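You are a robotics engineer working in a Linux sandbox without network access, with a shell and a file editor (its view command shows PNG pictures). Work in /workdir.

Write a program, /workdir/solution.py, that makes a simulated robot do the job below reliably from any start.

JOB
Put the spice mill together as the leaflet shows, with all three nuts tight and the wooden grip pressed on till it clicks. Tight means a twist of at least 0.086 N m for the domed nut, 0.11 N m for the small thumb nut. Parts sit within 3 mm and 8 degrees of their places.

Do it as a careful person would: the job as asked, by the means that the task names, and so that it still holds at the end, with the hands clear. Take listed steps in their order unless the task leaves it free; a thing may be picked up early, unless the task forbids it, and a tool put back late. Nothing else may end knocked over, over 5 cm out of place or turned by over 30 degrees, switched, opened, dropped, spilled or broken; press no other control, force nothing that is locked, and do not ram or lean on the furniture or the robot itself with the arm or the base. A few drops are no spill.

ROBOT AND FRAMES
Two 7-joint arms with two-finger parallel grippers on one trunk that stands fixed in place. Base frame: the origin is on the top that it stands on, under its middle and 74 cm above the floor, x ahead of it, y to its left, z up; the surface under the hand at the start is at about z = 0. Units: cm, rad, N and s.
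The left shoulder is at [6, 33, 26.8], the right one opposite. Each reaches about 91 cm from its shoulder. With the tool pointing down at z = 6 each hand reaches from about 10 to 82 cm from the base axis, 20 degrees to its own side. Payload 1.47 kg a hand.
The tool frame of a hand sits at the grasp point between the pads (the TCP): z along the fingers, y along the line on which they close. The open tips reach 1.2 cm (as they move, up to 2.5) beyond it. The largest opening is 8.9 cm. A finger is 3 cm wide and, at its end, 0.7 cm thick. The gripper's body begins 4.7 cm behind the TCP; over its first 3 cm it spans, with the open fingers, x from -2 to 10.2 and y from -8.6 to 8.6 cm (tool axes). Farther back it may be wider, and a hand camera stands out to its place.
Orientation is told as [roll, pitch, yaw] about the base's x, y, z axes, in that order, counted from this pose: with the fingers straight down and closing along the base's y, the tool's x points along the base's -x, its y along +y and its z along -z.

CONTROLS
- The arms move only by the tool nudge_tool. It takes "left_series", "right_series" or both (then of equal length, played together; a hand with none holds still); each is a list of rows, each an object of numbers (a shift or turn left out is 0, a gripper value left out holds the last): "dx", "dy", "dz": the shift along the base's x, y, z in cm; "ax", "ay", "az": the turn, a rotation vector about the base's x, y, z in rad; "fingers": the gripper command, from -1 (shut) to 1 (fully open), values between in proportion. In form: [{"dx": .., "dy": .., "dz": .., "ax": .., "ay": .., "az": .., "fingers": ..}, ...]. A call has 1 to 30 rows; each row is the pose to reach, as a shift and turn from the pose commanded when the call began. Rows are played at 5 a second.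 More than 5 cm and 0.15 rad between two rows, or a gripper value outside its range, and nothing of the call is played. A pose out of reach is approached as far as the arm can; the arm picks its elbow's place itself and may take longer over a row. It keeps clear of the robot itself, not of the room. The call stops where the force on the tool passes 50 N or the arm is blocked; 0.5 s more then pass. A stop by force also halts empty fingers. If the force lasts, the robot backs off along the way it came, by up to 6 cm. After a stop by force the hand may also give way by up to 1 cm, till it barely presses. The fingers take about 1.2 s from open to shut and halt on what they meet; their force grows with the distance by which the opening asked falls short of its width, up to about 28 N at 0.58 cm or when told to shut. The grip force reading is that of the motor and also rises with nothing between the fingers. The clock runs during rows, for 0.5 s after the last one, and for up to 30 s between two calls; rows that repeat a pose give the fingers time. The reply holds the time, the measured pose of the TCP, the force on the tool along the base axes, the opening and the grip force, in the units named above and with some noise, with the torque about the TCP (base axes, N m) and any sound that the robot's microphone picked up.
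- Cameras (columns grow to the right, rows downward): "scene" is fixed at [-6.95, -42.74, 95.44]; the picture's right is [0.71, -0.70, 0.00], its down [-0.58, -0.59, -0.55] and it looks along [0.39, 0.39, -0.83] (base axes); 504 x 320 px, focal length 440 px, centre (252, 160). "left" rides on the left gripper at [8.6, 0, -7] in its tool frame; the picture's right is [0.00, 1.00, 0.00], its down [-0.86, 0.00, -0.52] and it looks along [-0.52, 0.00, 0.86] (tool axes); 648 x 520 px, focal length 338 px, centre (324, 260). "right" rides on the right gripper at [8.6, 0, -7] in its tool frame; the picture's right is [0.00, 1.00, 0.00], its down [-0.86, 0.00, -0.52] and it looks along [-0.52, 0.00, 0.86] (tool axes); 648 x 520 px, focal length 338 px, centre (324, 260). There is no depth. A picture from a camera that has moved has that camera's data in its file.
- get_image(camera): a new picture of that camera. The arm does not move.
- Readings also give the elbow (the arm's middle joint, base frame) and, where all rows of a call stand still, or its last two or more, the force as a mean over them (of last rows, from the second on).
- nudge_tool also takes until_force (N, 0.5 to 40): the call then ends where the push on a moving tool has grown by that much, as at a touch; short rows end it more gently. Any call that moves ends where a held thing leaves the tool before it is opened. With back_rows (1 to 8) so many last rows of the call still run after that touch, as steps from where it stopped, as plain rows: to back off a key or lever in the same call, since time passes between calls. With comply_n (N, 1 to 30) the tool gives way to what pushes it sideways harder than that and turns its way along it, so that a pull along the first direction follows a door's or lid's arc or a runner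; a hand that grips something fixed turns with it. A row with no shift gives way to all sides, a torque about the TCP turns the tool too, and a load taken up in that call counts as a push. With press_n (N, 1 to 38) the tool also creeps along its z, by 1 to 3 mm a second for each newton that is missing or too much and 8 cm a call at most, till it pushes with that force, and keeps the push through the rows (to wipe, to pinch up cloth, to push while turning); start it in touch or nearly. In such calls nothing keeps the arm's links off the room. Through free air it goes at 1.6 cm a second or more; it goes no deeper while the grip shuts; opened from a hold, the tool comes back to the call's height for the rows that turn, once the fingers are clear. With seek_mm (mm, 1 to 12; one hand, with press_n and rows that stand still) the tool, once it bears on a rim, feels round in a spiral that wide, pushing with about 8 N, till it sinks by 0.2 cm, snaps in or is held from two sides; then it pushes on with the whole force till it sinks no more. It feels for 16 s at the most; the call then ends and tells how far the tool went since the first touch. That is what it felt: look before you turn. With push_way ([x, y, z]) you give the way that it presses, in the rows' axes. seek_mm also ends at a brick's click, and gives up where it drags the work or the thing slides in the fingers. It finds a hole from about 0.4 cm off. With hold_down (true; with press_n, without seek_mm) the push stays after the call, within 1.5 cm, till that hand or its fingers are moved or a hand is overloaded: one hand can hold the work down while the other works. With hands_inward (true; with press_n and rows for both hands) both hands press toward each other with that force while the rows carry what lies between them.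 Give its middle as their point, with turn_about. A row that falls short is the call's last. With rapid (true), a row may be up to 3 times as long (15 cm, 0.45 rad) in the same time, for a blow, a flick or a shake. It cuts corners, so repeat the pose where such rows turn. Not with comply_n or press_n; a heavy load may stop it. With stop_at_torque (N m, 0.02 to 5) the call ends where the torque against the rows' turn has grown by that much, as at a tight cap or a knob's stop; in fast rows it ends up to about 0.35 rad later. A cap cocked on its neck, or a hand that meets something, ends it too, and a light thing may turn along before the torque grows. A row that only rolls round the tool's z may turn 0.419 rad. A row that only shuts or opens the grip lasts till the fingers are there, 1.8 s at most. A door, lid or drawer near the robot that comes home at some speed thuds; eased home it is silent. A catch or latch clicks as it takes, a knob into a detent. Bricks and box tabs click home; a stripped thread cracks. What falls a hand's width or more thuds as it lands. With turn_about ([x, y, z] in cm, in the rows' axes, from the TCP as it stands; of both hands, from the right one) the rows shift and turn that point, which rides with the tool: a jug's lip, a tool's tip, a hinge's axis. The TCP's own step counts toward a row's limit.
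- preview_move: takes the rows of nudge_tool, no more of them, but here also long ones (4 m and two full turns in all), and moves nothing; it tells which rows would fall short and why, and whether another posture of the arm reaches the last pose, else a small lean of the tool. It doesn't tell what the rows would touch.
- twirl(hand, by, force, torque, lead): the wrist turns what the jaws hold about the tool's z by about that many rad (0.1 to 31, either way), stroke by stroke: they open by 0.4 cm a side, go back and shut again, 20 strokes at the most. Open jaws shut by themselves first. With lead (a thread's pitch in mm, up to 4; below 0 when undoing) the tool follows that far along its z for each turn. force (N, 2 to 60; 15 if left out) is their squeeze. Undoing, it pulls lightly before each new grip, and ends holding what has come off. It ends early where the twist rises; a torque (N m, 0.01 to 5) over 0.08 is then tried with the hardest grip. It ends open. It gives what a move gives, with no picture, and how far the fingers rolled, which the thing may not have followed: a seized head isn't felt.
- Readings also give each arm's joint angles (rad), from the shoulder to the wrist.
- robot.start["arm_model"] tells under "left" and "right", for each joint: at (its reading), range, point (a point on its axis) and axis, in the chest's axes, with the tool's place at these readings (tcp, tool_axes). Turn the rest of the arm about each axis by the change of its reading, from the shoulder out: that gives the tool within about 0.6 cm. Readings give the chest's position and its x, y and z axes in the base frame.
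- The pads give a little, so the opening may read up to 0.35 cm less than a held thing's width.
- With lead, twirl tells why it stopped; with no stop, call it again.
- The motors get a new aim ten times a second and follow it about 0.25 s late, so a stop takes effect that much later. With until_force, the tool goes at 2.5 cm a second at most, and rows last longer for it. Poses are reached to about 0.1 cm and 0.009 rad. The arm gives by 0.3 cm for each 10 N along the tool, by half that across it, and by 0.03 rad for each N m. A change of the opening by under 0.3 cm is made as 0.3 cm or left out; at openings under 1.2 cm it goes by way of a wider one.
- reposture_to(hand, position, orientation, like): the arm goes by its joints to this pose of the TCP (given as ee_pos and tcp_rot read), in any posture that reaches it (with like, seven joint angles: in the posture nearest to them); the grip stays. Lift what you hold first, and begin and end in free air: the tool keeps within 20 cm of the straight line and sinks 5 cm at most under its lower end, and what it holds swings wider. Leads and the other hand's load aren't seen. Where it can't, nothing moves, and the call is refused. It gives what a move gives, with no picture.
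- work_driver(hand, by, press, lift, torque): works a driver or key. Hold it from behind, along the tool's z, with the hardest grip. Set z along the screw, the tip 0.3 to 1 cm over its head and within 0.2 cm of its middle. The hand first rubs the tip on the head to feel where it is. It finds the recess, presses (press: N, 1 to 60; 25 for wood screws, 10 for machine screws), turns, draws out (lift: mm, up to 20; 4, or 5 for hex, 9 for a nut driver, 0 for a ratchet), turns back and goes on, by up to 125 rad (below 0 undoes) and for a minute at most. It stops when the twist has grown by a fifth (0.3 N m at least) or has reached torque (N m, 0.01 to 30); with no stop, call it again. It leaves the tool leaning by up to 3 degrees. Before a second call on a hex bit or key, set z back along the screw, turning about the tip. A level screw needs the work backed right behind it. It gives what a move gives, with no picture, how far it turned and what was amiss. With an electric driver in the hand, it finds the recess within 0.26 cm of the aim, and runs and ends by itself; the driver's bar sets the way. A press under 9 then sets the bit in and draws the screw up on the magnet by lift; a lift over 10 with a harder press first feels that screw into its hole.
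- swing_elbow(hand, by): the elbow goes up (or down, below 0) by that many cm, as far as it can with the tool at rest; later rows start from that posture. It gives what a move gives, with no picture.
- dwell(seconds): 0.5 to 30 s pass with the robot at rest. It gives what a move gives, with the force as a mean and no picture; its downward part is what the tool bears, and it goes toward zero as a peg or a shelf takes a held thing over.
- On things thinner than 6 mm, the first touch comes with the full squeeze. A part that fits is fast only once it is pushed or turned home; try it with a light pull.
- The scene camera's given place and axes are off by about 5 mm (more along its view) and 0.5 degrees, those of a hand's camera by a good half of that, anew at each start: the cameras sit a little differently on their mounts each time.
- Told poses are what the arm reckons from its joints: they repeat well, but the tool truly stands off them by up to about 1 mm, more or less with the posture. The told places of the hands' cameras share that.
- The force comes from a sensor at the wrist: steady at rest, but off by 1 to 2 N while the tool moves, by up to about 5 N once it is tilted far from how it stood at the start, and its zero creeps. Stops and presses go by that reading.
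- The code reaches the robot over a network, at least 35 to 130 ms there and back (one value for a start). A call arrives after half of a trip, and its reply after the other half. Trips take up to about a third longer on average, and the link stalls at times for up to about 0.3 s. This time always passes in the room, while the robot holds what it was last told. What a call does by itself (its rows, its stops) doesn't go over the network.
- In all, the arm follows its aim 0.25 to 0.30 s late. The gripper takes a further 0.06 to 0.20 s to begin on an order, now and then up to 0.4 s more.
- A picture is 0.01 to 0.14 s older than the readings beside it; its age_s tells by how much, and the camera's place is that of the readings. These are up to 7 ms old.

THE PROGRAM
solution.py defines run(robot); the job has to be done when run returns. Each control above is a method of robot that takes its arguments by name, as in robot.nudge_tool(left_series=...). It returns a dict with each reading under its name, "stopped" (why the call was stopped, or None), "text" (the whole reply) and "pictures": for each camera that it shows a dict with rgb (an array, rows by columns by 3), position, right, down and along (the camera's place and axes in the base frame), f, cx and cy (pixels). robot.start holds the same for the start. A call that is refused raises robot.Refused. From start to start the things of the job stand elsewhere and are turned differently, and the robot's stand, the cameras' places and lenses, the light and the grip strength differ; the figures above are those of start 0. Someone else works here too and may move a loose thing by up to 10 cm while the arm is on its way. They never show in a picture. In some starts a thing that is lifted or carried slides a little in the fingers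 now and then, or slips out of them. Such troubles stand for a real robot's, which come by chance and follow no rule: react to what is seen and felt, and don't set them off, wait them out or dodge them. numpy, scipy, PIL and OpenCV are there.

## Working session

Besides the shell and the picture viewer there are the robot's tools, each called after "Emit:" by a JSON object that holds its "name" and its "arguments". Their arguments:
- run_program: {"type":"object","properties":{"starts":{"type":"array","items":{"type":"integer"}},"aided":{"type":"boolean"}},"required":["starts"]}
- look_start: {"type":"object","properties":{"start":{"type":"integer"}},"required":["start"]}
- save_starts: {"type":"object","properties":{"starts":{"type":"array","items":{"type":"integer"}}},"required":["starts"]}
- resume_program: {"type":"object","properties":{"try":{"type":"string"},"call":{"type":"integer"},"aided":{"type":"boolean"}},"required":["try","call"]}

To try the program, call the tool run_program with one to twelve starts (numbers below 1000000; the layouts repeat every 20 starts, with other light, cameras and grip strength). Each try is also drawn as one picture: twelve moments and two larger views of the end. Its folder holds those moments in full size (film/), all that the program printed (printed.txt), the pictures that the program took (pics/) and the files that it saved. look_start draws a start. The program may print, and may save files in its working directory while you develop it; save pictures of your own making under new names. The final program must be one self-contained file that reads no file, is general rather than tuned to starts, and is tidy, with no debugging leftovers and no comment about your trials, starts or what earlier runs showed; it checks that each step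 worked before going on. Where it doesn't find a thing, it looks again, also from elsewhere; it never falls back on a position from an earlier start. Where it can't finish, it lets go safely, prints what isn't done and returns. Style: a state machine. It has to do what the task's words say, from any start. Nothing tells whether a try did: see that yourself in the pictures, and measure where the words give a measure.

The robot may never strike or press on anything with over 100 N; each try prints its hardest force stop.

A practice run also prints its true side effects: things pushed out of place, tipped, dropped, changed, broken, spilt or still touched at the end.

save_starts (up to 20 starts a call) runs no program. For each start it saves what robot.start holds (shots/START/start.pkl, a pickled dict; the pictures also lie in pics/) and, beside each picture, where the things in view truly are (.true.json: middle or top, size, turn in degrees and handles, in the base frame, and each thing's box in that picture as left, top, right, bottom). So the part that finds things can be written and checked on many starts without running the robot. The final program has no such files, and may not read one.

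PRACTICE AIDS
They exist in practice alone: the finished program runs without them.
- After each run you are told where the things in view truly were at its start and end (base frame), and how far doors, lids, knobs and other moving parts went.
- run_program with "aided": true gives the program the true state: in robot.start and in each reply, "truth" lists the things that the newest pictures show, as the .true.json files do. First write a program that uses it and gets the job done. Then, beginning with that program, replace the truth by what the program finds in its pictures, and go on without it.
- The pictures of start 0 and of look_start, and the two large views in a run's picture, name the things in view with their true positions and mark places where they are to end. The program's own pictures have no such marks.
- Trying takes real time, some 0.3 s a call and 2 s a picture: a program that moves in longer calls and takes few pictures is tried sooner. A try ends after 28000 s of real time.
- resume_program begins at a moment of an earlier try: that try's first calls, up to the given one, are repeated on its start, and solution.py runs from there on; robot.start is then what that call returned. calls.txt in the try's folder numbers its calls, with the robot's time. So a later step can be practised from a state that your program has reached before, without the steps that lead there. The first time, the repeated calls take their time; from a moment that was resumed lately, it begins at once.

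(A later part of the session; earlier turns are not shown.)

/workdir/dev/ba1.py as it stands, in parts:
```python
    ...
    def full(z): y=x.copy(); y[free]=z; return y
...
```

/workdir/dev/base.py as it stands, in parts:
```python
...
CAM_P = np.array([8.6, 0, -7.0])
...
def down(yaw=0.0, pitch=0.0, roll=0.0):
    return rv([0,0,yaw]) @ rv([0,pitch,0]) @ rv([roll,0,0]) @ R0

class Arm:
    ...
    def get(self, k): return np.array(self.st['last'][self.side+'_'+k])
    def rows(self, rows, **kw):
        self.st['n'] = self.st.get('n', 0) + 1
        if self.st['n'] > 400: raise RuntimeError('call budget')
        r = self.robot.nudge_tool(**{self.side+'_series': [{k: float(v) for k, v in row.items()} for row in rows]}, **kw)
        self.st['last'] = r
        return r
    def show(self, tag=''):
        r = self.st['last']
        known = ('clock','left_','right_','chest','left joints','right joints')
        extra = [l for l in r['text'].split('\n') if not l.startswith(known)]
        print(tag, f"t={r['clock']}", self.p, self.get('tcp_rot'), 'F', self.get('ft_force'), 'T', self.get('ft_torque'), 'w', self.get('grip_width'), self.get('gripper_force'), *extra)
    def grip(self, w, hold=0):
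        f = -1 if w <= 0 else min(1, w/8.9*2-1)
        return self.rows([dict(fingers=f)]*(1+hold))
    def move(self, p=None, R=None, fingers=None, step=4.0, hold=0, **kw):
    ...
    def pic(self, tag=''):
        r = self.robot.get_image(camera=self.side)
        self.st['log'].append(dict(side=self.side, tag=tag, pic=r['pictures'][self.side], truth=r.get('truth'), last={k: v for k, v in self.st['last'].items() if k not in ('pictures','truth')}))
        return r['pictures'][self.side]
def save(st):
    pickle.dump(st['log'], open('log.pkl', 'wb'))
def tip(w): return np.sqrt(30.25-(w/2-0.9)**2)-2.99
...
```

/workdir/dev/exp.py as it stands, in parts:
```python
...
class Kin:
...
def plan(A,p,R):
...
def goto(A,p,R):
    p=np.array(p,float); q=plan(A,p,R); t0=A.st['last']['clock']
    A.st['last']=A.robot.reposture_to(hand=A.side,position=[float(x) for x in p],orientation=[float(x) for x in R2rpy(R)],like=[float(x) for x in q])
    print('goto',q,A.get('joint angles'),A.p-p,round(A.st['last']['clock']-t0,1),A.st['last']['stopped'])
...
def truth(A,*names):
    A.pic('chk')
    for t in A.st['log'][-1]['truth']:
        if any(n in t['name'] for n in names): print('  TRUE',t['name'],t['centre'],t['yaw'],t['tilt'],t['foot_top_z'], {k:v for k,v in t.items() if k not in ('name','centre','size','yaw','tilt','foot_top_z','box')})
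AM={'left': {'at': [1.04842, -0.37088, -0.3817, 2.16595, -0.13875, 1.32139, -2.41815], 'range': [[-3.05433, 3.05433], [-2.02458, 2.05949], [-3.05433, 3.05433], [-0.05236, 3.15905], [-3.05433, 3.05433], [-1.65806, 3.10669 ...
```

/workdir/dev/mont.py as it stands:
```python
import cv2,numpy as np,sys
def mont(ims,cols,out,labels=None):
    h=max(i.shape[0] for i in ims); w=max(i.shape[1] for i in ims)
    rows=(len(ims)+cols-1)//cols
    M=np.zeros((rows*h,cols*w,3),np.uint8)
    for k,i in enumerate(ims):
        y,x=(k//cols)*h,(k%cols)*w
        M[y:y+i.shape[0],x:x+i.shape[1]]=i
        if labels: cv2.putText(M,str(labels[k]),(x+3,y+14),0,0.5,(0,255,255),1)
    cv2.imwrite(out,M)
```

View /workdir/m1.png

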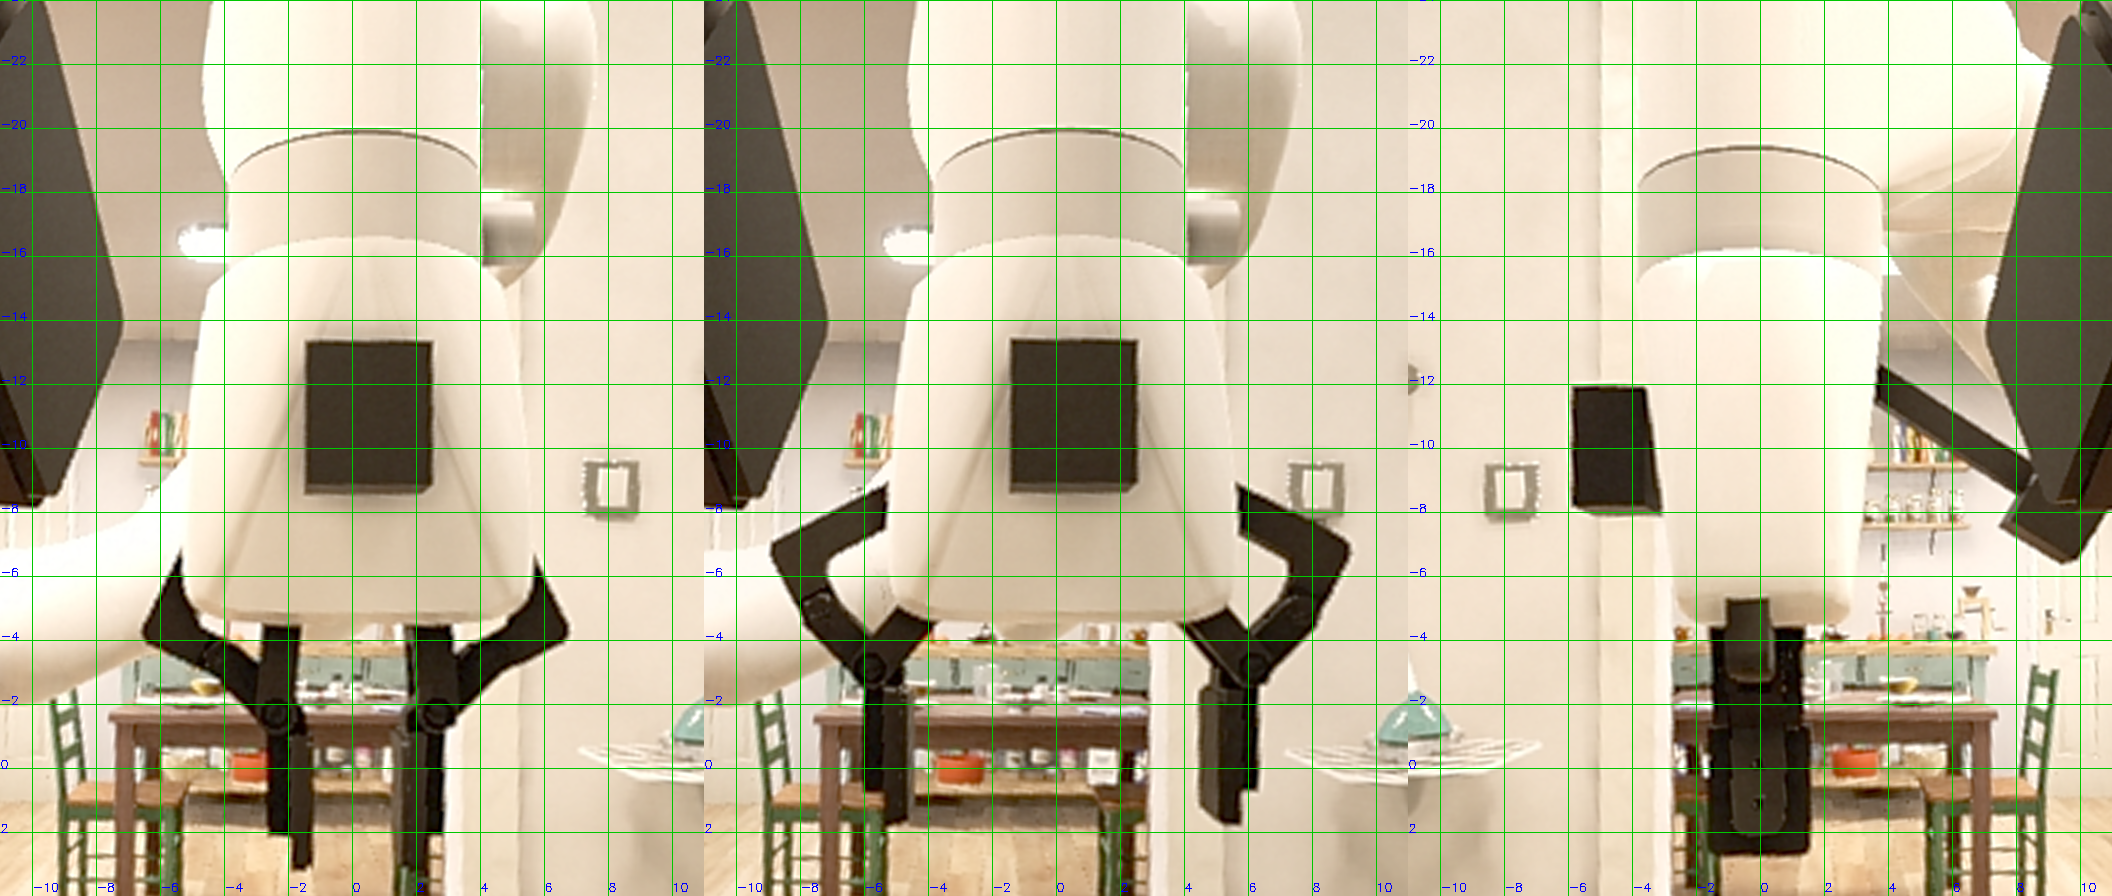

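```bash
cd /workdir
cat > dev/layouts.py <<'EOF'
import json,glob,numpy as np
def layout(s):
    out=[]
    for f in sorted(glob.glob(f'shots/{s}/pics/*.true.json')):
        d=json.load(open(f)); d=d['things'] if isinstance(d,dict) else d
        for t in d:
            if not any(o['name']==t['name'] and o['centre']==t['centre'] for o in out): out.append(t)
    return out
if __name__=='__main__':
    import cv2
    from mont import mont
    ims=[]
    for s in range(20):
        im=np.full((300,520,3),255,np.uint8); P=lambda x,y:(int(260-y*4),int(290-x*4))
        for y in (-33,33): cv2.circle(im,P(6,y),25,(0,0,0),1)
        for t in layout(s):
            if 'size' not in t or 'yaw' not in t: continue
            c=t['centre']; a=np.radians(t['yaw']); u=np.array([np.cos(a),np.sin(a)]); v=np.array([-u[1],u[0]])
            q=np.array([P(*(c[:2]+i*u*t['size'][0]/2+j*v*t['size'][1]/2)) for i,j in ((1,1),(1,-1),(-1,-1),(-1,1))])
            col=(0,160,0) if 'board' in t['name'] else (0,0,255) if t.get('tilt',0)>5 else (120,60,0)
            cv2.polylines(im,[q],True,col,1)
            if 'board' not in t['name']: cv2.putText(im,{'small thumb nut':'n','domed nut':'d','wooden crank grip':'g','spacer collar':'co','crank washer':'w'}.get(t['name'],'')+(str(t['tilt']) if t.get('tilt',0)>5 else ''),(q[:,0].max(),q[:,1].min()+5),0,.35,col)
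        cv2.putText(im,str(s),(5,20),0,.7,(0,0,0),2); cv2.rectangle(im,(0,0),(519,299),(0,0,0)); ims.append(im)
    mont(ims,4,'m1.png')
EOF
python3 dev/layouts.py
```

```text
(no output)
```

View /workdir/m1.png

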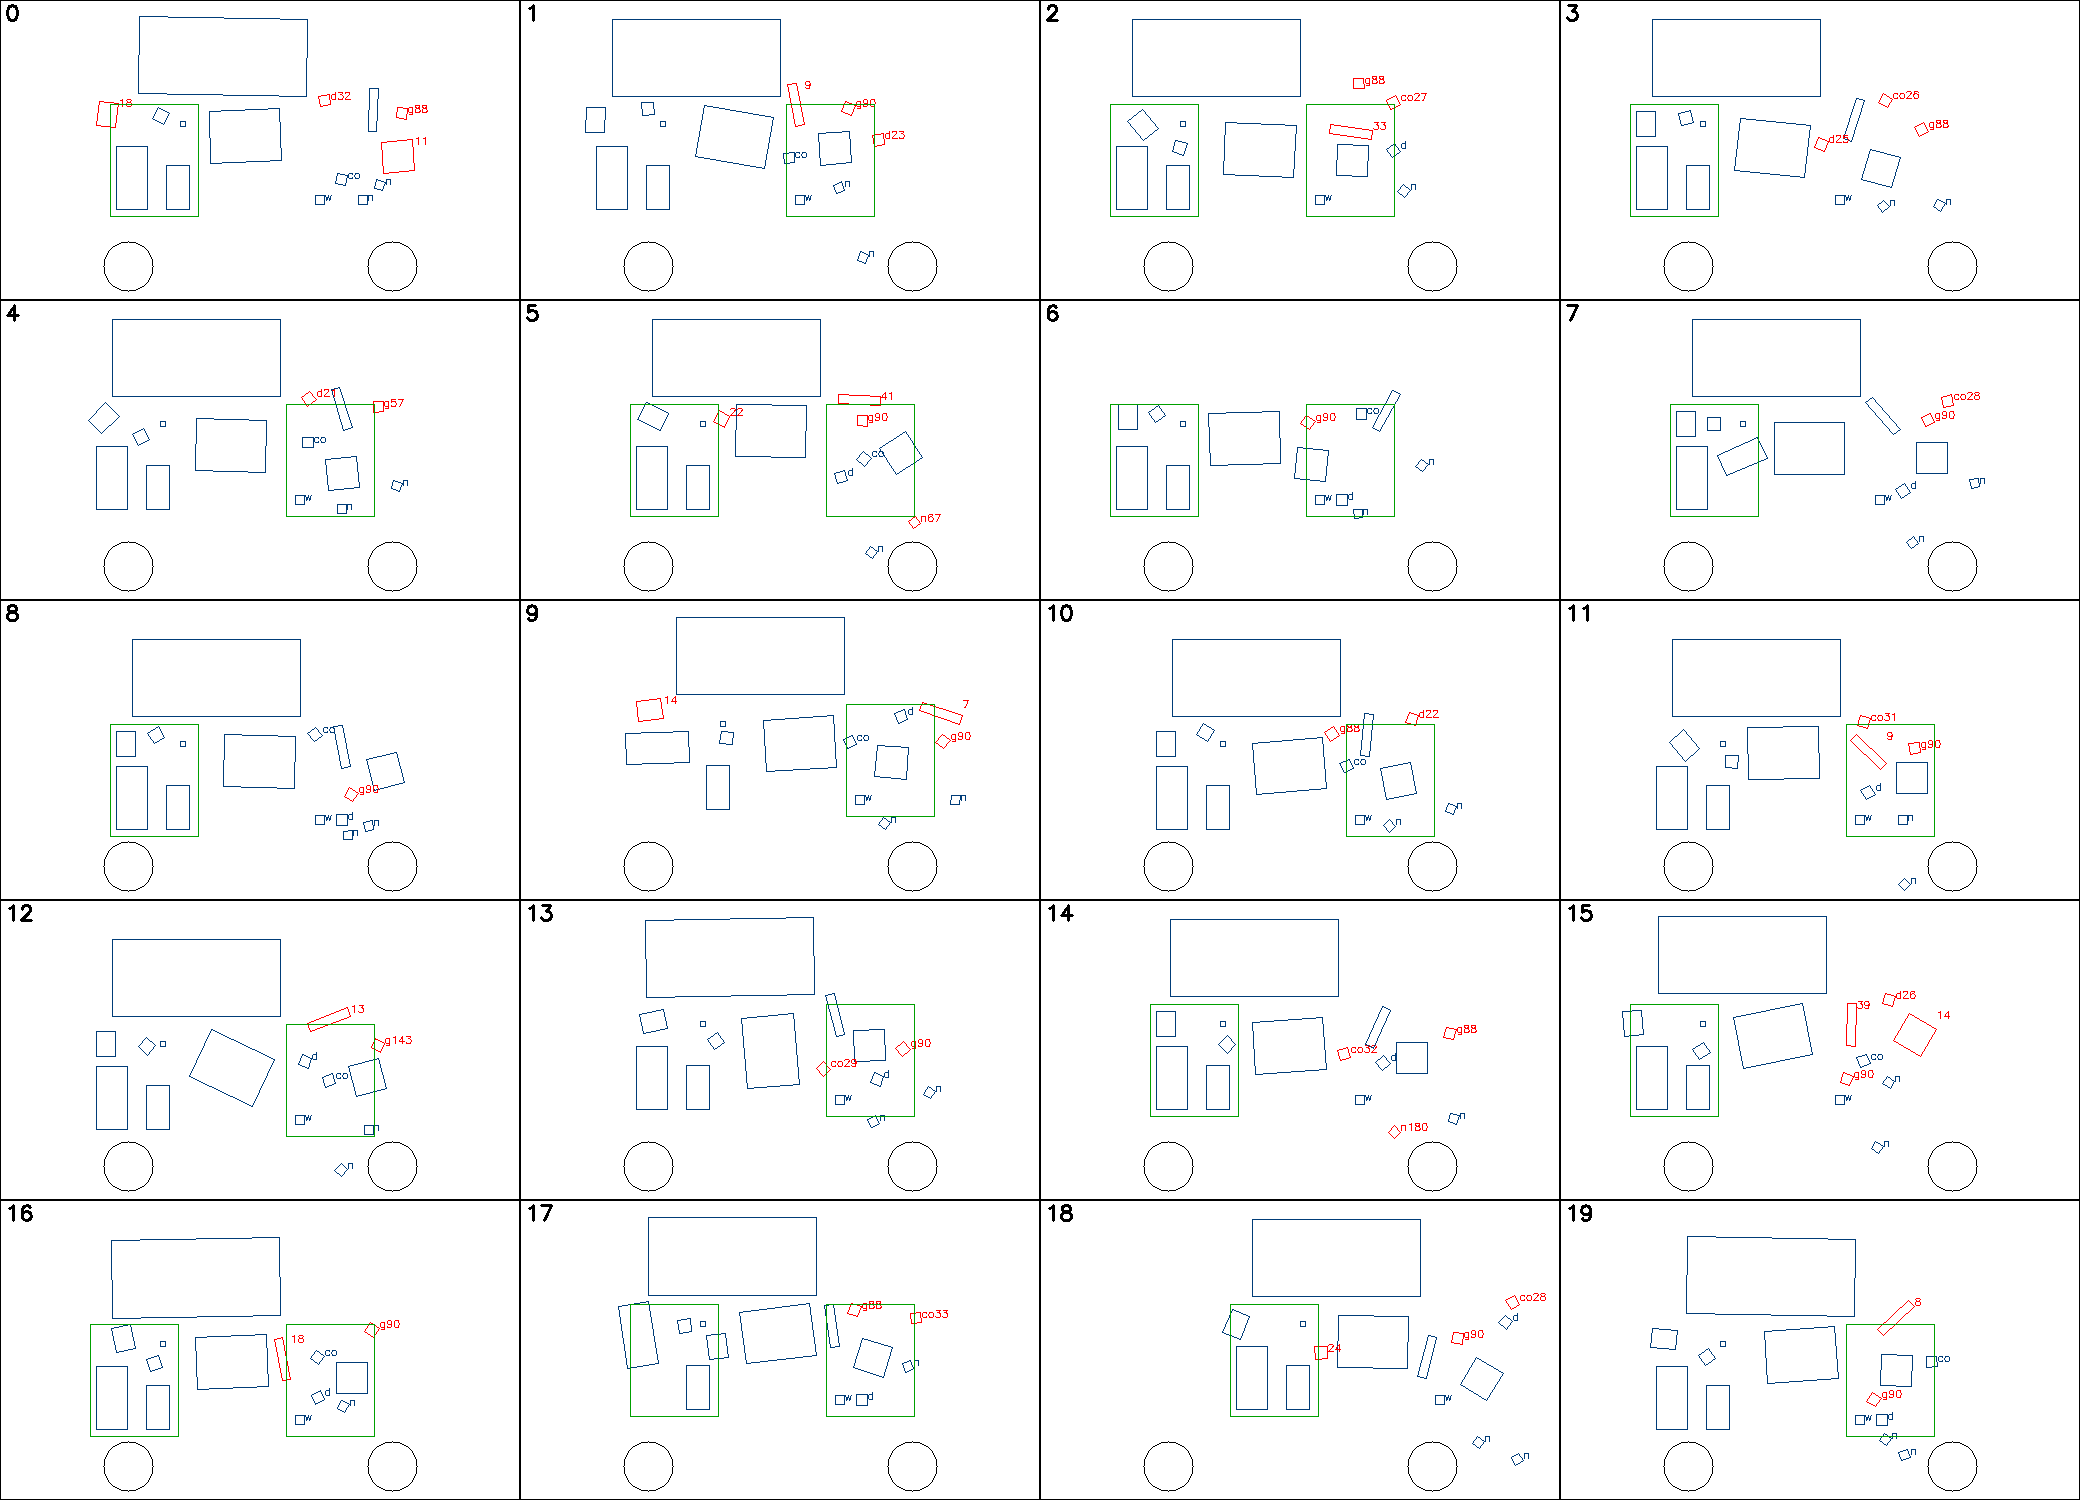

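```bash
cd /workdir; cat > dev/cover.py <<'EOF'
import sys; sys.path.insert(0,'dev')
from base import *
exec(open('dev/exp.py').read())
from mont import mont
S0={'chest position':[0.01,0,26.79],'arm_model':AM}
K=Kin(S0,'right')
AL=np.array([-0.518,0,0.855]); CR=np.c_[[0,1,0],[-0.855,0,-0.518],AL]
g=np.stack(np.meshgrid(np.arange(60,-6,-1.),np.arange(20,-65,-1.),indexing='ij'),-1); G=np.concatenate([g,np.full(g.shape[:2]+(1,),1.3)],-1)
def pose(x,y,D,yaw,lean):
    R=down(yaw,lean); eye=np.array([x,y,0])-R@AL*D
    return eye-R@CAM_P,R,eye
def seen(v):
    p,R,eye=pose(*v); Q=(G-eye)@(R@CR); uv=338*Q[...,:2]/Q[...,2:]
    ok=(Q[...,2]>0)&(abs(uv[...,0])<312)&(abs(uv[...,1])<248)&~((uv[...,1]>45)&(abs(uv[...,0])>110))&(np.linalg.norm(Q,axis=-1)<58)
    for t in np.linspace(0,0.8,40):
        X=G+(eye-G)*t; ok&=np.hypot(X[...,0]-6,X[...,1]+33)>6.5
    return ok
class A: side='right'; kin=K; get=staticmethod(lambda k:K.q0)
V=[(40,-6,36,-0.1,0.12),(36,-36,38,-1.2,0.42),(22,-50,36,-2.5,0.3),(20,-20,38,-3.4,0.2),(34,-26,34,-4.3,0.5)]
ims=[];tot=0
for v in V:
    p,R,eye=pose(*v); print(p,eye,plan(A,p,R)); s=seen(v); tot=tot+s*1; ims.append(np.uint8(s*200))
ims.append(np.uint8(tot*50))
mont([cv2.cvtColor(cv2.resize(i,None,fx=5,fy=5,interpolation=0),cv2.COLOR_GRAY2BGR) for i in ims[:-1]]+[cv2.applyColorMap(cv2.resize(ims[-1],None,fx=5,fy=5,interpolation=0),2)],3,'m1.png')
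EOF
python3 dev/cover.py
```

```text
[32.91 -5.29 24.81] [25.24 -4.52 32.79] [ 0.75 -0.23 -0.01  2.21  0.09  1.24 -2.33]
[ 36.1  -36.25  27.79] [ 34.29 -31.6   37.69] [-0.28 -0.39 -0.06  2.28  0.29  1.53 -2.33]
[ 24.06 -48.46  25.69] [ 28.99 -44.78  34.92] [-1.05 -0.89  0.04  2.67  0.33  1.4  -1.73]
[ 25.61 -21.48  27.18] [ 32.41 -23.28  35.75] [ 0.66 -1.05  0.02  2.71 -0.14  1.36  0.95]
[ 32.93 -23.55  23.69] [ 34.61 -27.39  33.95] [ 0.68 -0.58  0.03  2.58 -0.48  1.32  2.02]
```

View /workdir/m1.png

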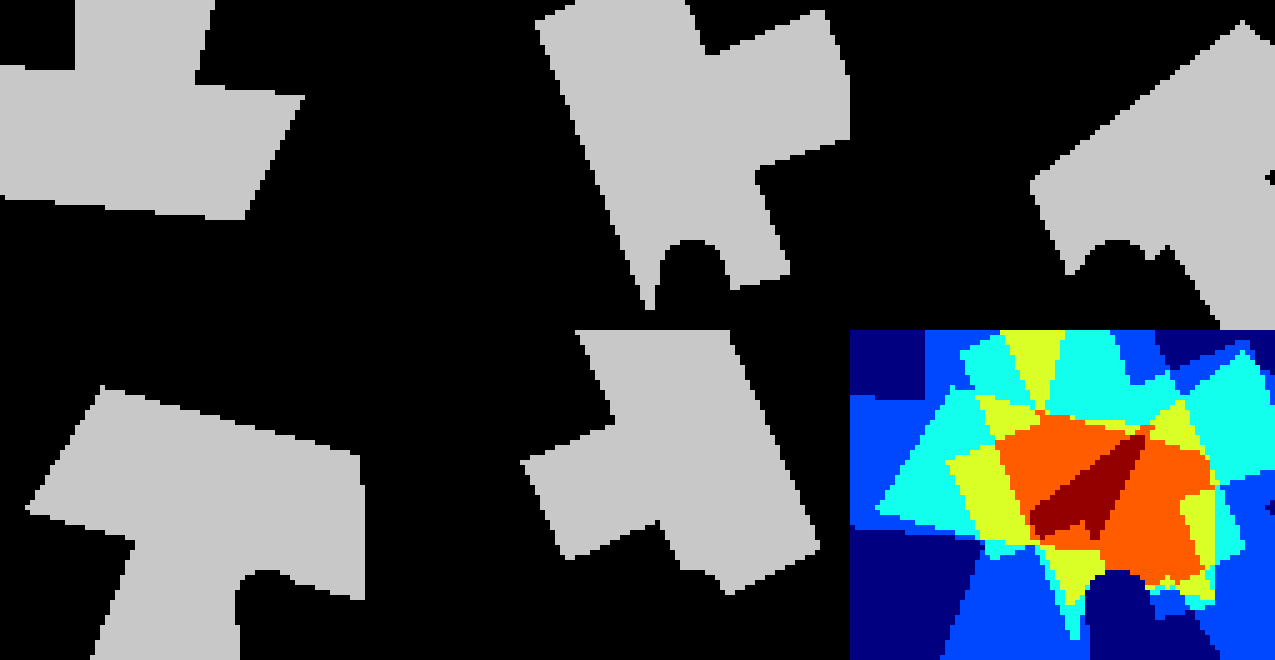

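```bash
cd /workdir; cat > dev/cover2.py <<'EOF'
src=open('dev/cover.py').read(); exec(src[:src.index('def seen')])
rng=np.random.default_rng(1)
G=G[::2,::2]
W=((G[...,0]<54)&(G[...,0]>-2)&(G[...,1]>-60)&(G[...,1]<6)&(np.hypot(G[...,0]-6,G[...,1]+33)>9)&(np.hypot(G[...,0],G[...,1])>12))*1.0
def seen(v):
    p,R,eye=pose(*v); Q=(G-eye)@(R@CR); uv=338*Q[...,:2]/Q[...,2:]
    u,w=abs(uv[...,0]),uv[...,1]
    ok=(Q[...,2]>0)&(u<308)&(abs(w)<244)&~((w>25)&(u<55+np.maximum(0,w-130)*1.6))&(np.linalg.norm(Q,axis=-1)<52)
    for t in np.linspace(0,0.8,20):
        X=G+(eye-G)*t; ok&=np.hypot(X[...,0]-6,X[...,1]+33)>7
    d=eye-G; return ok,d[...,:2]/d[...,2:]
def feas(v):
    p,R,eye=pose(*v)
    if p[2]<26 or p[0]>44 or p[1]>-4 or np.hypot(p[0]-6,p[1]+33)<23 or not -0.15<v[4]<0.6: return False
    return True
def score(S):
    ok=np.array([s[0] for s in S]); d=np.array([s[1] for s in S]); n=ok.sum(0)
    m=(d*ok[...,None]).sum(0)/np.maximum(n,1)[...,None]; sp=np.sqrt((((d-m)**2).sum(-1)*ok).sum(0)/np.maximum(n,1))
    return (W*(np.array([0,0.6,1.5,1.9,2.0,2.0,2])[n]+np.minimum(sp,0.3)*2.5)).sum()/W.sum()
V=np.array([(40,-6,38,-0.1,0.12),(42,-36,38,-1.2,0.42),(22,-52,40,-2.5,0.2),(16,-16,40,-3.4,0.2),(34,-26,38,-4.3,0.5)])
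print([feas(v) for v in V])
S=[seen(v) for v in V]; best=score(S)
for it in range(6000):
    i=rng.integers(len(V)); v=V[i]+rng.normal(size=5)*[3,3,2,.2,.08]*rng.choice([.3,1,2])
    if not feas(v): continue
    T=S[:]; T[i]=seen(v); s=score(T)
    if s>best or not feas(V[i]): best,S,V[i]=s,T,v
print(best)
class A: side='right'; kin=K; get=staticmethod(lambda k:K.q0)
for v in V: p,R,eye=pose(*v); print(v,p,eye,plan(A,p,R))
ims=[np.uint8(s[0]*200) for s in S]; tot=sum(s[0]*1 for s in S)
mont([cv2.cvtColor(cv2.resize(i,None,fx=10,fy=10,interpolation=0),cv2.COLOR_GRAY2BGR) for i in ims]+[cv2.applyColorMap(cv2.resize(np.uint8(tot*50),None,fx=10,fy=10,interpolation=0),2)],3,'m1.png')
EOF
python3 dev/cover2.py
```

```text
[True, True, True, False, True]
2.6547283450121313
[ 27.76 -21.22  43.38  -1.58  -0.07] [27.85 -5.39 29.11] [27.9   3.66 35.52] [ 0.97 -0.39 -0.04  2.23 -0.05  1.35 -0.61]
[ 28.39 -27.51  37.14   0.01   0.59] [ 33.35 -27.44  26.48] [ 30.11 -27.48  37.09] [ 1.51 -0.53 -1.16  2.1  -0.2   1.81 -2.61]
[ 28.89 -53.69  39.71  -1.64   0.6 ] [ 28.53 -58.99  29.  ] [ 28.75 -55.85  39.63] [-0.96 -0.05 -0.12  1.94  0.3   1.77 -2.6 ]
[ 28.53 -27.33  38.79  -3.09   0.41] [ 28.54 -27.33  28.57] [ 33.6  -27.07  38.44] [ 0.27 -1.33  0.05  2.85 -0.05  1.22  0.25]
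[ 28.95 -33.21  36.75  -4.72   0.52] [ 28.99 -30.18  26.38] [ 28.94 -34.19  36.72] [ 0.5  -0.7   0.06  2.56 -0.4   1.56  2.18]
```

View /workdir/m1.png

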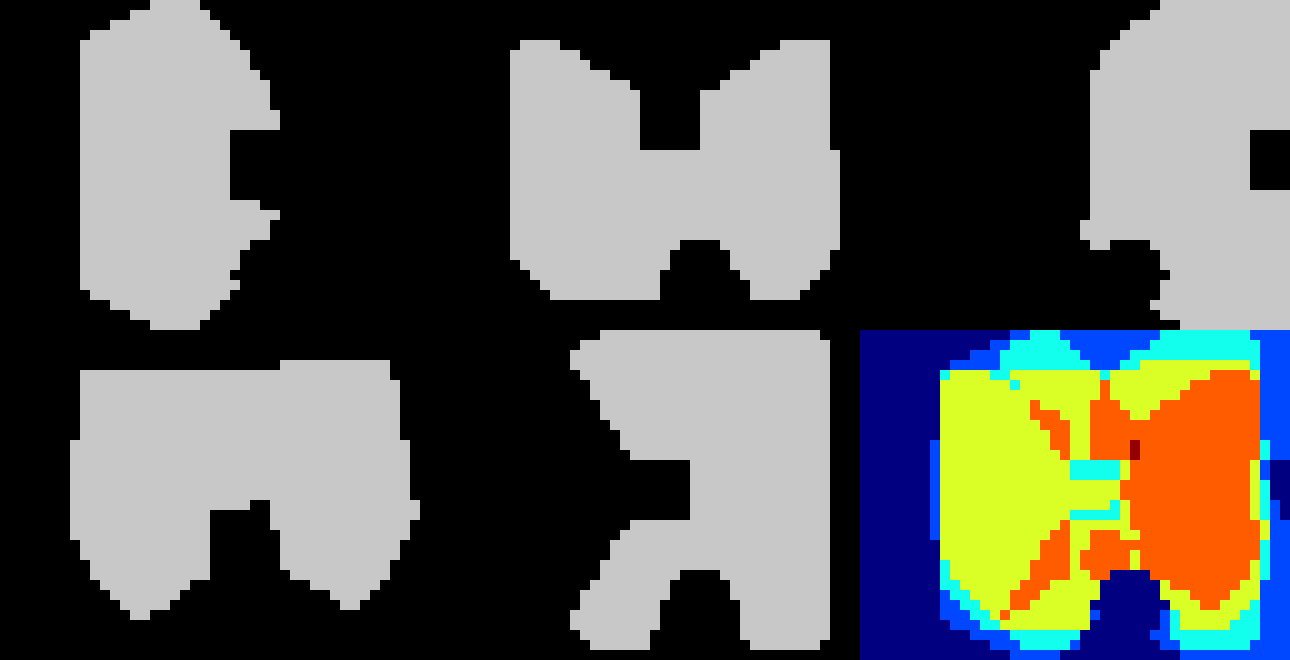

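```bash
cd /workdir; cat > dev/run_e.py <<'EOF'
import time
AL=np.array([-0.518,0,0.855])
SURVEY=[(40,4,36,0.1,0.15),(42,36,36,1.3,0.45),(24,52,38,1.9,0.55),(20,22,40,1.5,0.2),(22,24,38,3.1,0.3),(32,22,36,4.5,0.6)]
def run(robot):
    st={'last':robot.start}; print('begin',time.time())
    L=Arm(robot,'left',st); Rr=Arm(robot,'right',st)
    L.kin=Kin(robot.start,'left'); Rr.kin=Kin(robot.start,'right')
    try:
        st['last']=robot.nudge_tool(left_series=[dict(fingers=-0.9)],right_series=[dict(fingers=-0.9)])
        goto(Rr,[20,-55,32],down(-2.0))
        for A,sg in ((L,1),(Rr,-1)):
            for x,y,D,yaw,lean in SURVEY:
                R=down(sg*yaw,lean); goto(A,np.array([x,sg*y,0])-R@AL*D-R@CAM_P,R); A.pic('survey')
            goto(A,[20,sg*55,32],down(sg*2.0+(3.14 if 0 else 0)))
        box=[t for e in st['log'] for t in e['truth'] if 'mill box' in t['name']][0]
        turn=-np.radians((box['yaw']+90+180)%360-180)
        if abs(turn)>0.5:
            A=L; c=np.array([*box['centre'][:2],0]); az=np.arctan2(c[1]-33,c[0]-6); y0=az+np.pi-turn/2
            goto(A,c+[0,0,26],down(y0)); A.grip(7.6); A.move(c+[0,0,13],down(y0)); A.move(c+[0,0,7.35+tip(6.4)],down(y0),until_force=5); A.grip(0); A.show('ring')
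            n=int(abs(turn)/0.14)+1; A.rows([dict(az=turn*i/n,dz=0.1) for i in range(1,n+1)]); A.show('turned')
            A.grip(7.6); A.move(A.p+[0,0,14]); truth(A,'mill box')
    finally:
        save(st); print('end',time.time())
EOF
cat dev/base.py dev/exp.py dev/run_e.py > solution.py
```

```text
(no output)
```

Emit:
{"name": "run_program", "arguments": {"starts": [12,13,2], "aided": true}}

```text
start 12: the program ran to its end; ended at 69 s after 37 calls; force stops 0; side effects: none; picture: runs/018_start12/film.png
truly, at the start (base frame, cm): spice mill box middle [30.5, 7.0, 4.8], turned 65.0 degrees; spice drawer middle [20.6, 25.5, 2.4], turned -90.0 degrees; mill spindle middle [36.5, 24.3, 7.4], turned -90.0 degrees; cone burr middle [35.9, 28.3, 1.8], turned 138.0 degrees; ring burr middle [36.5, 38.5, 1.8], turned -90.0 degrees; red hopper middle [23.0, 37.0, 3.3], turned 0.0 degrees; hopper cover middle [28.1, -26.8, 2.1], turned 105.0 degrees; spacer collar middle [27.4, -17.2, 1.3], turned -161.0 degrees; iron crank middle [42.6, -17.3, 1.8], turned -69.0 degrees; crank washer middle [17.5, -10.0, 2.0], turned -90.0 degrees; small thumb nut middle [5.0, -20.3, 1.0], turned -44.0 degrees; small thumb nut middle [15.1, -27.2, 1.8], turned -90.0 degrees; domed nut middle [32.1, -11.3, 1.9], turned 159.0 degrees; wooden crank grip middle [36.1, -29.5, 1.7], turned -117.0 degrees; spice mill leaflet middle [53.0, 16.0, 13.3], turned -90.0 degrees; crank board middle [27.5, -17.5, 1.3], turned -90.0 degrees
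truly, at the end (base frame, cm): spice mill box middle [30.5, 6.9, 4.8], turned -77.0 degrees; spice drawer middle [20.6, 25.5, 2.4], turned -90.0 degrees; mill spindle middle [36.5, 24.3, 7.4], turned -90.0 degrees; cone burr middle [35.9, 28.3, 1.8], turned 138.0 degrees; ring burr middle [36.5, 38.5, 1.8], turned -90.0 degrees; red hopper middle [23.0, 37.0, 3.3], turned 0.0 degrees; hopper cover middle [28.1, -26.8, 2.1], turned 105.0 degrees; spacer collar middle [27.4, -17.2, 1.3], turned -161.0 degrees; iron crank middle [42.6, -17.3, 1.8], turned -69.0 degrees; crank washer middle [17.5, -10.0, 2.0], turned -90.0 degrees; small thumb nut middle [5.0, -20.3, 1.0], turned -44.0 degrees; domed nut middle [32.1, -11.3, 1.9], turned 159.0 degrees; wooden crank grip middle [36.1, -29.5, 1.7], turned -117.0 degrees; spice mill leaflet middle [53.0, 16.0, 13.3], turned -90.0 degrees; burr board middle [27.5, 31.5, 1.9], turned -90.0 degrees; crank board middle [27.5, -17.5, 1.3], turned -90.0 degrees
begin 1798541271.7701404
goto [-1.05 -0.76  0.03  2.41  0.02  1.49 -2.17] [-0.98 -0.75 -0.02  2.41 -0.01  1.49 -2.13] [ 0.01 -0.02  0.01] 3.2 None
goto [ 0.77 -0.15 -0.01  2.13  0.12  1.27 -2.32] [ 0.75 -0.15  0.01  2.13  0.12  1.27 -2.33] [-0.03  0.01 -0.02] 1.2 None
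goto [-0.29 -0.18 -0.06  2.15  0.36  1.44 -2.28] [-0.27 -0.18 -0.07  2.16  0.36  1.44 -2.28] [-0.08  0.05 -0.05] 2.0 None
goto [-1.12 -0.34 -0.1   2.25  0.31  1.65 -2.49] [-1.05 -0.34 -0.15  2.26  0.3   1.65 -2.47] [ 0.07  0.   -0.  ] 2.6 None
goto [ 0.76 -1.07 -0.01  2.67  0.15  1.42 -0.9 ] [ 0.76 -1.07 -0.01  2.67  0.15  1.42 -0.9 ] [-0.02 -0.02  0.02] 3.7 None
goto [ 0.47 -1.29  0.09  2.81 -0.05  1.35  0.47] [ 0.45 -1.29  0.1   2.81 -0.03  1.35  0.45] [-0.04 -0.   -0.01] 2.4 None
goto [ 0.82 -0.33  0.1   2.33 -0.42  1.55  2.37] [ 0.78 -0.33  0.14  2.33 -0.41  1.54  2.36] [-0.01 -0.04 -0.02] 3.0 None
goto [-1.05 -0.76  0.03  2.41  0.02  1.49 -2.17] [-0.98 -0.75 -0.02  2.4  -0.01  1.49 -2.13] [-0.01  0.02  0.01] 5.9 None
goto [ 0.77 -0.15 -0.01  2.13  0.12  1.27 -2.32] [ 0.73 -0.15  0.02  2.13  0.12  1.27 -2.33] [-0.01 -0.02 -0.01] 2.9 None
goto [-0.29 -0.18 -0.06  2.15  0.36  1.44 -2.28] [-0.29 -0.18 -0.05  2.15  0.36  1.44 -2.28] [-0.07 -0.01 -0.03] 2.2 None
goto [-1.11 -0.34 -0.1   2.26  0.31  1.65 -2.49] [-1.06 -0.34 -0.15  2.26  0.3   1.65 -2.47] [0.06 0.01 0.03] 2.6 None
goto [ 0.76 -1.07 -0.01  2.67  0.15  1.42 -0.9 ] [ 0.76 -1.07 -0.01  2.67  0.15  1.42 -0.9 ] [ 0.09  0.06 -0.03] 2.9 None
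goto [ 0.47 -1.29  0.09  2.81 -0.05  1.34  0.47] [ 0.48 -1.29  0.08  2.81 -0.06  1.35  0.48] [-0.03 -0.01  0.04] 3.2 None
goto [ 0.82 -0.33  0.1   2.33 -0.42  1.55  2.37] [ 0.78 -0.33  0.14  2.33 -0.41  1.54  2.36] [0.02 0.02 0.07] 3.0 None
goto [-1.05 -0.76  0.03  2.41  0.02  1.49 -2.17] [-0.98 -0.75 -0.02  2.41 -0.01  1.49 -2.13] [-0.01 -0.02 -0.01] 5.9 None
goto [ 0.95 -0.41 -0.12  2.34 -0.05  1.2   1.4 ] [ 0.9  -0.4  -0.07  2.34 -0.04  1.2   1.38] [-0.02  0.03 -0.02] 4.8 None
ring t=60.7 [30.46  6.93  9.42] [ 0.01  0.   -2.6 ] F [ 2.  -1.9  0.4] T [-0.36 -0.16 -0.05] w 6.4 27.3
turned t=66.1 [30.37  7.02  9.41] [ 0.   -0.    0.98] F [ 0.1 -0.1 -2.3] T [0.01 0.03 0.  ] w 6.32 25.3
  TRUE spice mill box [30.5, 6.9, 4.8] -77.0 0 [0.0, 9.5] {}
end 1798541350.508494

start 13: the program ran to its end; ended at 67 s after 37 calls; force stops 0; side effects: none; picture: runs/018_start13/film.png
truly, at the start (base frame, cm): spice mill box middle [34.7, 2.3, 4.8], turned -175.0 degrees; spice drawer middle [25.6, 20.5, 2.4], turned -90.0 degrees; mill spindle middle [41.5, 19.3, 7.4], turned -90.0 degrees; cone burr middle [37.3, 16.0, 1.8], turned 125.0 degrees; ring burr middle [42.1, 31.6, 1.8], turned 12.0 degrees; red hopper middle [28.0, 32.0, 3.3], turned 0.0 degrees; hopper cover middle [36.2, -22.4, 2.1], turned 2.0 degrees; spacer collar middle [30.3, -10.9, 1.0], turned 43.0 degrees; iron crank middle [43.7, -13.8, 2.0], turned 14.0 degrees; crank washer middle [22.5, -15.0, 2.0], turned -90.0 degrees; small thumb nut middle [17.1, -23.3, 1.0], turned 116.0 degrees; small thumb nut middle [24.3, -37.4, 1.0], turned -122.0 degrees; domed nut middle [27.6, -24.3, 1.9], turned 159.0 degrees; wooden crank grip middle [35.2, -30.8, 2.1], turned -140.0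 degrees; spice mill leaflet middle [58.2, 12.5, 13.3], turned -89.0 degrees; crank board middle [32.5, -22.5, 1.3], turned -90.0 degrees
truly, at the end (base frame, cm): spice mill box middle [34.7, 2.3, 4.8], turned -101.0 degrees; spice drawer middle [25.6, 20.5, 2.4], turned -90.0 degrees; mill spindle middle [41.5, 19.3, 7.4], turned -90.0 degrees; cone burr middle [37.3, 16.0, 1.8], turned 125.0 degrees; ring burr middle [42.1, 31.6, 1.8], turned 12.0 degrees; red hopper middle [28.0, 32.0, 3.3], turned 0.0 degrees; hopper cover middle [36.2, -22.4, 2.1], turned 2.0 degrees; spacer collar middle [30.3, -10.9, 1.0], turned 43.0 degrees; iron crank middle [43.7, -13.8, 2.0], turned 14.0 degrees; crank washer middle [22.5, -15.0, 2.0], turned -90.0 degrees; small thumb nut middle [17.1, -23.3, 1.0], turned 116.0 degrees; small thumb nut middle [24.3, -37.4, 1.0], turned -122.0 degrees; domed nut middle [27.6, -24.3, 1.9], turned 159.0 degrees; wooden crank grip middle [35.2, -30.8, 2.1], turned -140.0 degrees; spice mill leaflet middle [58.2, 12.5, 13.3], turned -89.0 degrees; burr board middle [32.5, 26.5, 1.9], turned -90.0 degrees
begin 1798541271.9280946
goto [-1.05 -0.76  0.03  2.41  0.02  1.49 -2.17] [-0.98 -0.76 -0.02  2.41 -0.01  1.49 -2.13] [ 0.01  0.05 -0.02] 3.4 None
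goto [ 0.77 -0.15 -0.01  2.13  0.12  1.27 -2.32] [ 0.76 -0.15  0.    2.12  0.12  1.27 -2.33] [ 0.08  0.04 -0.01] 2.0 None
goto [-0.29 -0.18 -0.06  2.15  0.36  1.44 -2.28] [-0.28 -0.18 -0.06  2.15  0.36  1.44 -2.28] [ 0.04 -0.06 -0.  ] 2.9 None
goto [-1.12 -0.34 -0.1   2.26  0.31  1.65 -2.49] [-1.05 -0.34 -0.15  2.25  0.3   1.65 -2.47] [ 0.05 -0.05  0.03] 2.5 None
goto [ 0.76 -1.07 -0.01  2.67  0.15  1.42 -0.9 ] [ 0.76 -1.07 -0.01  2.67  0.15  1.42 -0.9 ] [ 0.01 -0.    0.  ] 3.8 None
goto [ 0.47 -1.29  0.09  2.81 -0.05  1.35  0.47] [ 0.48 -1.29  0.08  2.81 -0.06  1.35  0.48] [ 0.06  0.05 -0.05] 2.5 None
goto [ 0.82 -0.33  0.1   2.33 -0.42  1.55  2.37] [ 0.77 -0.33  0.15  2.34 -0.41  1.54  2.35] [0.   0.02 0.01] 3.0 None
goto [-1.05 -0.76  0.03  2.41  0.02  1.49 -2.17] [-0.98 -0.76 -0.02  2.41 -0.01  1.49 -2.13] [0.01 0.03 0.01] 5.9 None
goto [ 0.77 -0.15 -0.01  2.13  0.12  1.27 -2.32] [ 0.75 -0.15  0.01  2.13  0.12  1.26 -2.32] [ 0.01  0.06 -0.02] 2.9 None
goto [-0.29 -0.18 -0.06  2.15  0.36  1.44 -2.28] [-0.26 -0.18 -0.09  2.15  0.35  1.44 -2.28] [-0.02 -0.05 -0.  ] 2.1 None
goto [-1.12 -0.34 -0.1   2.26  0.31  1.65 -2.49] [-1.05 -0.34 -0.15  2.26  0.3   1.65 -2.47] [ 0.01 -0.04  0.02] 2.5 None
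goto [ 0.76 -1.07 -0.01  2.67  0.15  1.42 -0.9 ] [ 0.76 -1.07 -0.01  2.67  0.15  1.42 -0.9 ] [ 0.08  0.01 -0.03] 3.0 None
goto [ 0.47 -1.29  0.09  2.81 -0.05  1.35  0.47] [ 0.48 -1.29  0.08  2.81 -0.06  1.35  0.48] [ 0.01 -0.01 -0.01] 3.3 None
goto [ 0.82 -0.33  0.1   2.33 -0.42  1.55  2.37] [ 0.78 -0.32  0.14  2.33 -0.41  1.54  2.35] [ 0.05 -0.02  0.02] 3.0 None
goto [-1.05 -0.76  0.03  2.41  0.02  1.49 -2.17] [-0.98 -0.75 -0.01  2.4  -0.01  1.49 -2.13] [ 0.03 -0.01  0.04] 5.9 None
goto [ 0.94 -0.19 -0.11  2.15 -0.02  1.18 -0.72] [ 0.91 -0.18 -0.08  2.14 -0.02  1.18 -0.72] [0.04 0.   0.05] 3.1 None
ring t=61.2 [34.68  2.38  9.41] [0.   0.01 1.58] F [-1.1 -0.2  0.3] T [-0.01  0.17 -0.1 ] w 6.36 26.3
turned t=64.0 [34.71  2.35  9.21] [-0.    0.    3.06] F [-0.2 -0.1 -2.4] T [ 0.    0.02 -0.01] w 6.36 27.3
  TRUE spice mill box [34.7, 2.3, 4.8] -101.0 0 [0.0, 9.5] {}
end 1798541342.0803883

start 2: the program ran to its end; ended at 52 s after 28 calls; force stops 0; side effects: none; picture: runs/018_start2/film.png
truly, at the start (base frame, cm): spice mill box middle [35.0, 10.1, 4.8], turned -93.0 degrees; spice drawer middle [25.6, 30.5, 2.4], turned -90.0 degrees; mill spindle middle [41.5, 29.3, 7.4], turned -90.0 degrees; cone burr middle [35.6, 30.1, 1.8], turned 75.0 degrees; ring burr middle [41.3, 39.2, 1.8], turned -50.0 degrees; red hopper middle [28.0, 42.0, 3.3], turned 0.0 degrees; hopper cover middle [32.4, -13.2, 2.1], turned 88.0 degrees; spacer collar middle [46.9, -23.3, 1.0], turned 27.0 degrees; iron crank middle [39.5, -12.8, 2.3], turned -99.0 degrees; crank washer middle [22.5, -5.0, 2.0], turned -90.0 degrees; small thumb nut middle [24.8, -26.0, 1.0], turned -133.0 degrees; domed nut middle [34.9, -23.4, 1.9], turned 36.0 degrees;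 wooden crank grip middle [51.6, -14.7, 1.3], turned -178.0 degrees; spice mill leaflet middle [58.0, 21.0, 13.3], turned -90.0 degrees; crank board middle [32.5, -12.5, 1.3], turned -90.0 degrees; burr board middle [32.5, 36.5, 1.9], turned -90.0 degrees
truly, at the end (base frame, cm): spice mill box middle [35.0, 10.1, 4.8], turned -93.0 degrees; spice drawer middle [25.6, 30.5, 2.4], turned -90.0 degrees; mill spindle middle [41.5, 29.3, 7.4], turned -90.0 degrees; cone burr middle [35.6, 30.1, 1.8], turned 75.0 degrees; ring burr middle [41.3, 39.2, 1.8], turned -50.0 degrees; red hopper middle [28.0, 42.0, 3.3], turned 0.0 degrees; hopper cover middle [32.4, -13.2, 2.1], turned 88.0 degrees; spacer collar middle [46.9, -23.3, 1.0], turned 27.0 degrees; iron crank middle [39.5, -12.8, 2.3], turned -99.0 degrees; crank washer middle [22.5, -5.0, 2.0], turned -90.0 degrees; small thumb nut middle [24.8, -26.0, 1.0], turned -133.0 degrees; domed nut middle [34.9, -23.4, 1.9], turned 36.0 degrees; wooden crank grip middle [51.6, -14.7, 1.3], turned -178.0 degrees; burr board middle [32.5, 36.5, 1.9], turned -90.0 degrees
begin 1798541272.3434174
goto [-1.05 -0.76  0.03  2.41  0.02  1.49 -2.17] [-0.98 -0.76 -0.02  2.41 -0.01  1.49 -2.14] [-0.03  0.   -0.05] 3.1 None
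goto [ 0.77 -0.15 -0.01  2.13  0.12  1.27 -2.32] [ 0.77 -0.15 -0.01  2.13  0.12  1.26 -2.33] [-0.06 -0.05 -0.08] 1.4 None
goto [-0.29 -0.18 -0.06  2.15  0.36  1.44 -2.28] [-0.27 -0.18 -0.07  2.15  0.36  1.44 -2.28] [ 0.   -0.11  0.03] 3.0 None
goto [-1.12 -0.34 -0.1   2.26  0.31  1.65 -2.49] [-1.05 -0.34 -0.15  2.26  0.3   1.65 -2.47] [ 0.08 -0.05 -0.05] 2.7 None
goto [ 0.76 -1.07 -0.01  2.67  0.15  1.42 -0.9 ] [ 0.75 -1.07 -0.01  2.67  0.15  1.42 -0.9 ] [ 0.06  0.07 -0.02] 4.0 None
goto [ 0.47 -1.29  0.09  2.81 -0.05  1.35  0.47] [ 0.45 -1.29  0.1   2.82 -0.04  1.34  0.46] [ 0.04  0.05 -0.04] 2.5 None
goto [ 0.82 -0.33  0.1   2.33 -0.42  1.55  2.37] [ 0.78 -0.33  0.14  2.33 -0.41  1.54  2.35] [0.03 0.04 0.02] 3.2 None
goto [-1.05 -0.76  0.03  2.41  0.02  1.49 -2.17] [-0.98 -0.76 -0.02  2.41 -0.01  1.49 -2.13] [-0.02  0.07  0.  ] 6.0 None
goto [ 0.77 -0.15 -0.01  2.13  0.12  1.27 -2.32] [ 0.74 -0.15  0.02  2.13  0.12  1.27 -2.33] [-0.01  0.03 -0.03] 3.0 None
goto [-0.29 -0.18 -0.06  2.15  0.36  1.44 -2.28] [-0.26 -0.18 -0.09  2.15  0.36  1.44 -2.28] [-0.02 -0.05  0.01] 2.3 None
goto [-1.12 -0.34 -0.1   2.26  0.31  1.65 -2.49] [-1.06 -0.34 -0.15  2.26  0.3   1.65 -2.47] [ 0.    0.04 -0.05] 2.7 None
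goto [ 0.76 -1.07 -0.01  2.67  0.15  1.42 -0.9 ] [ 0.76 -1.07 -0.01  2.67  0.15  1.42 -0.9 ] [ 0.07  0.01 -0.02] 3.1 None
goto [ 0.47 -1.29  0.09  2.81 -0.05  1.35  0.47] [ 0.48 -1.29  0.08  2.81 -0.06  1.35  0.48] [-0.01  0.04  0.01] 3.3 None
goto [ 0.82 -0.33  0.1   2.33 -0.42  1.55  2.37] [ 0.78 -0.33  0.14  2.33 -0.41  1.54  2.36] [0.07 0.03 0.03] 3.1 None
goto [-1.05 -0.76  0.03  2.41  0.02  1.49 -2.17] [-0.98 -0.75 -0.02  2.4  -0.01  1.49 -2.13] [ 0.03  0.02 -0.01] 6.2 None
end 1798541323.6638012
```

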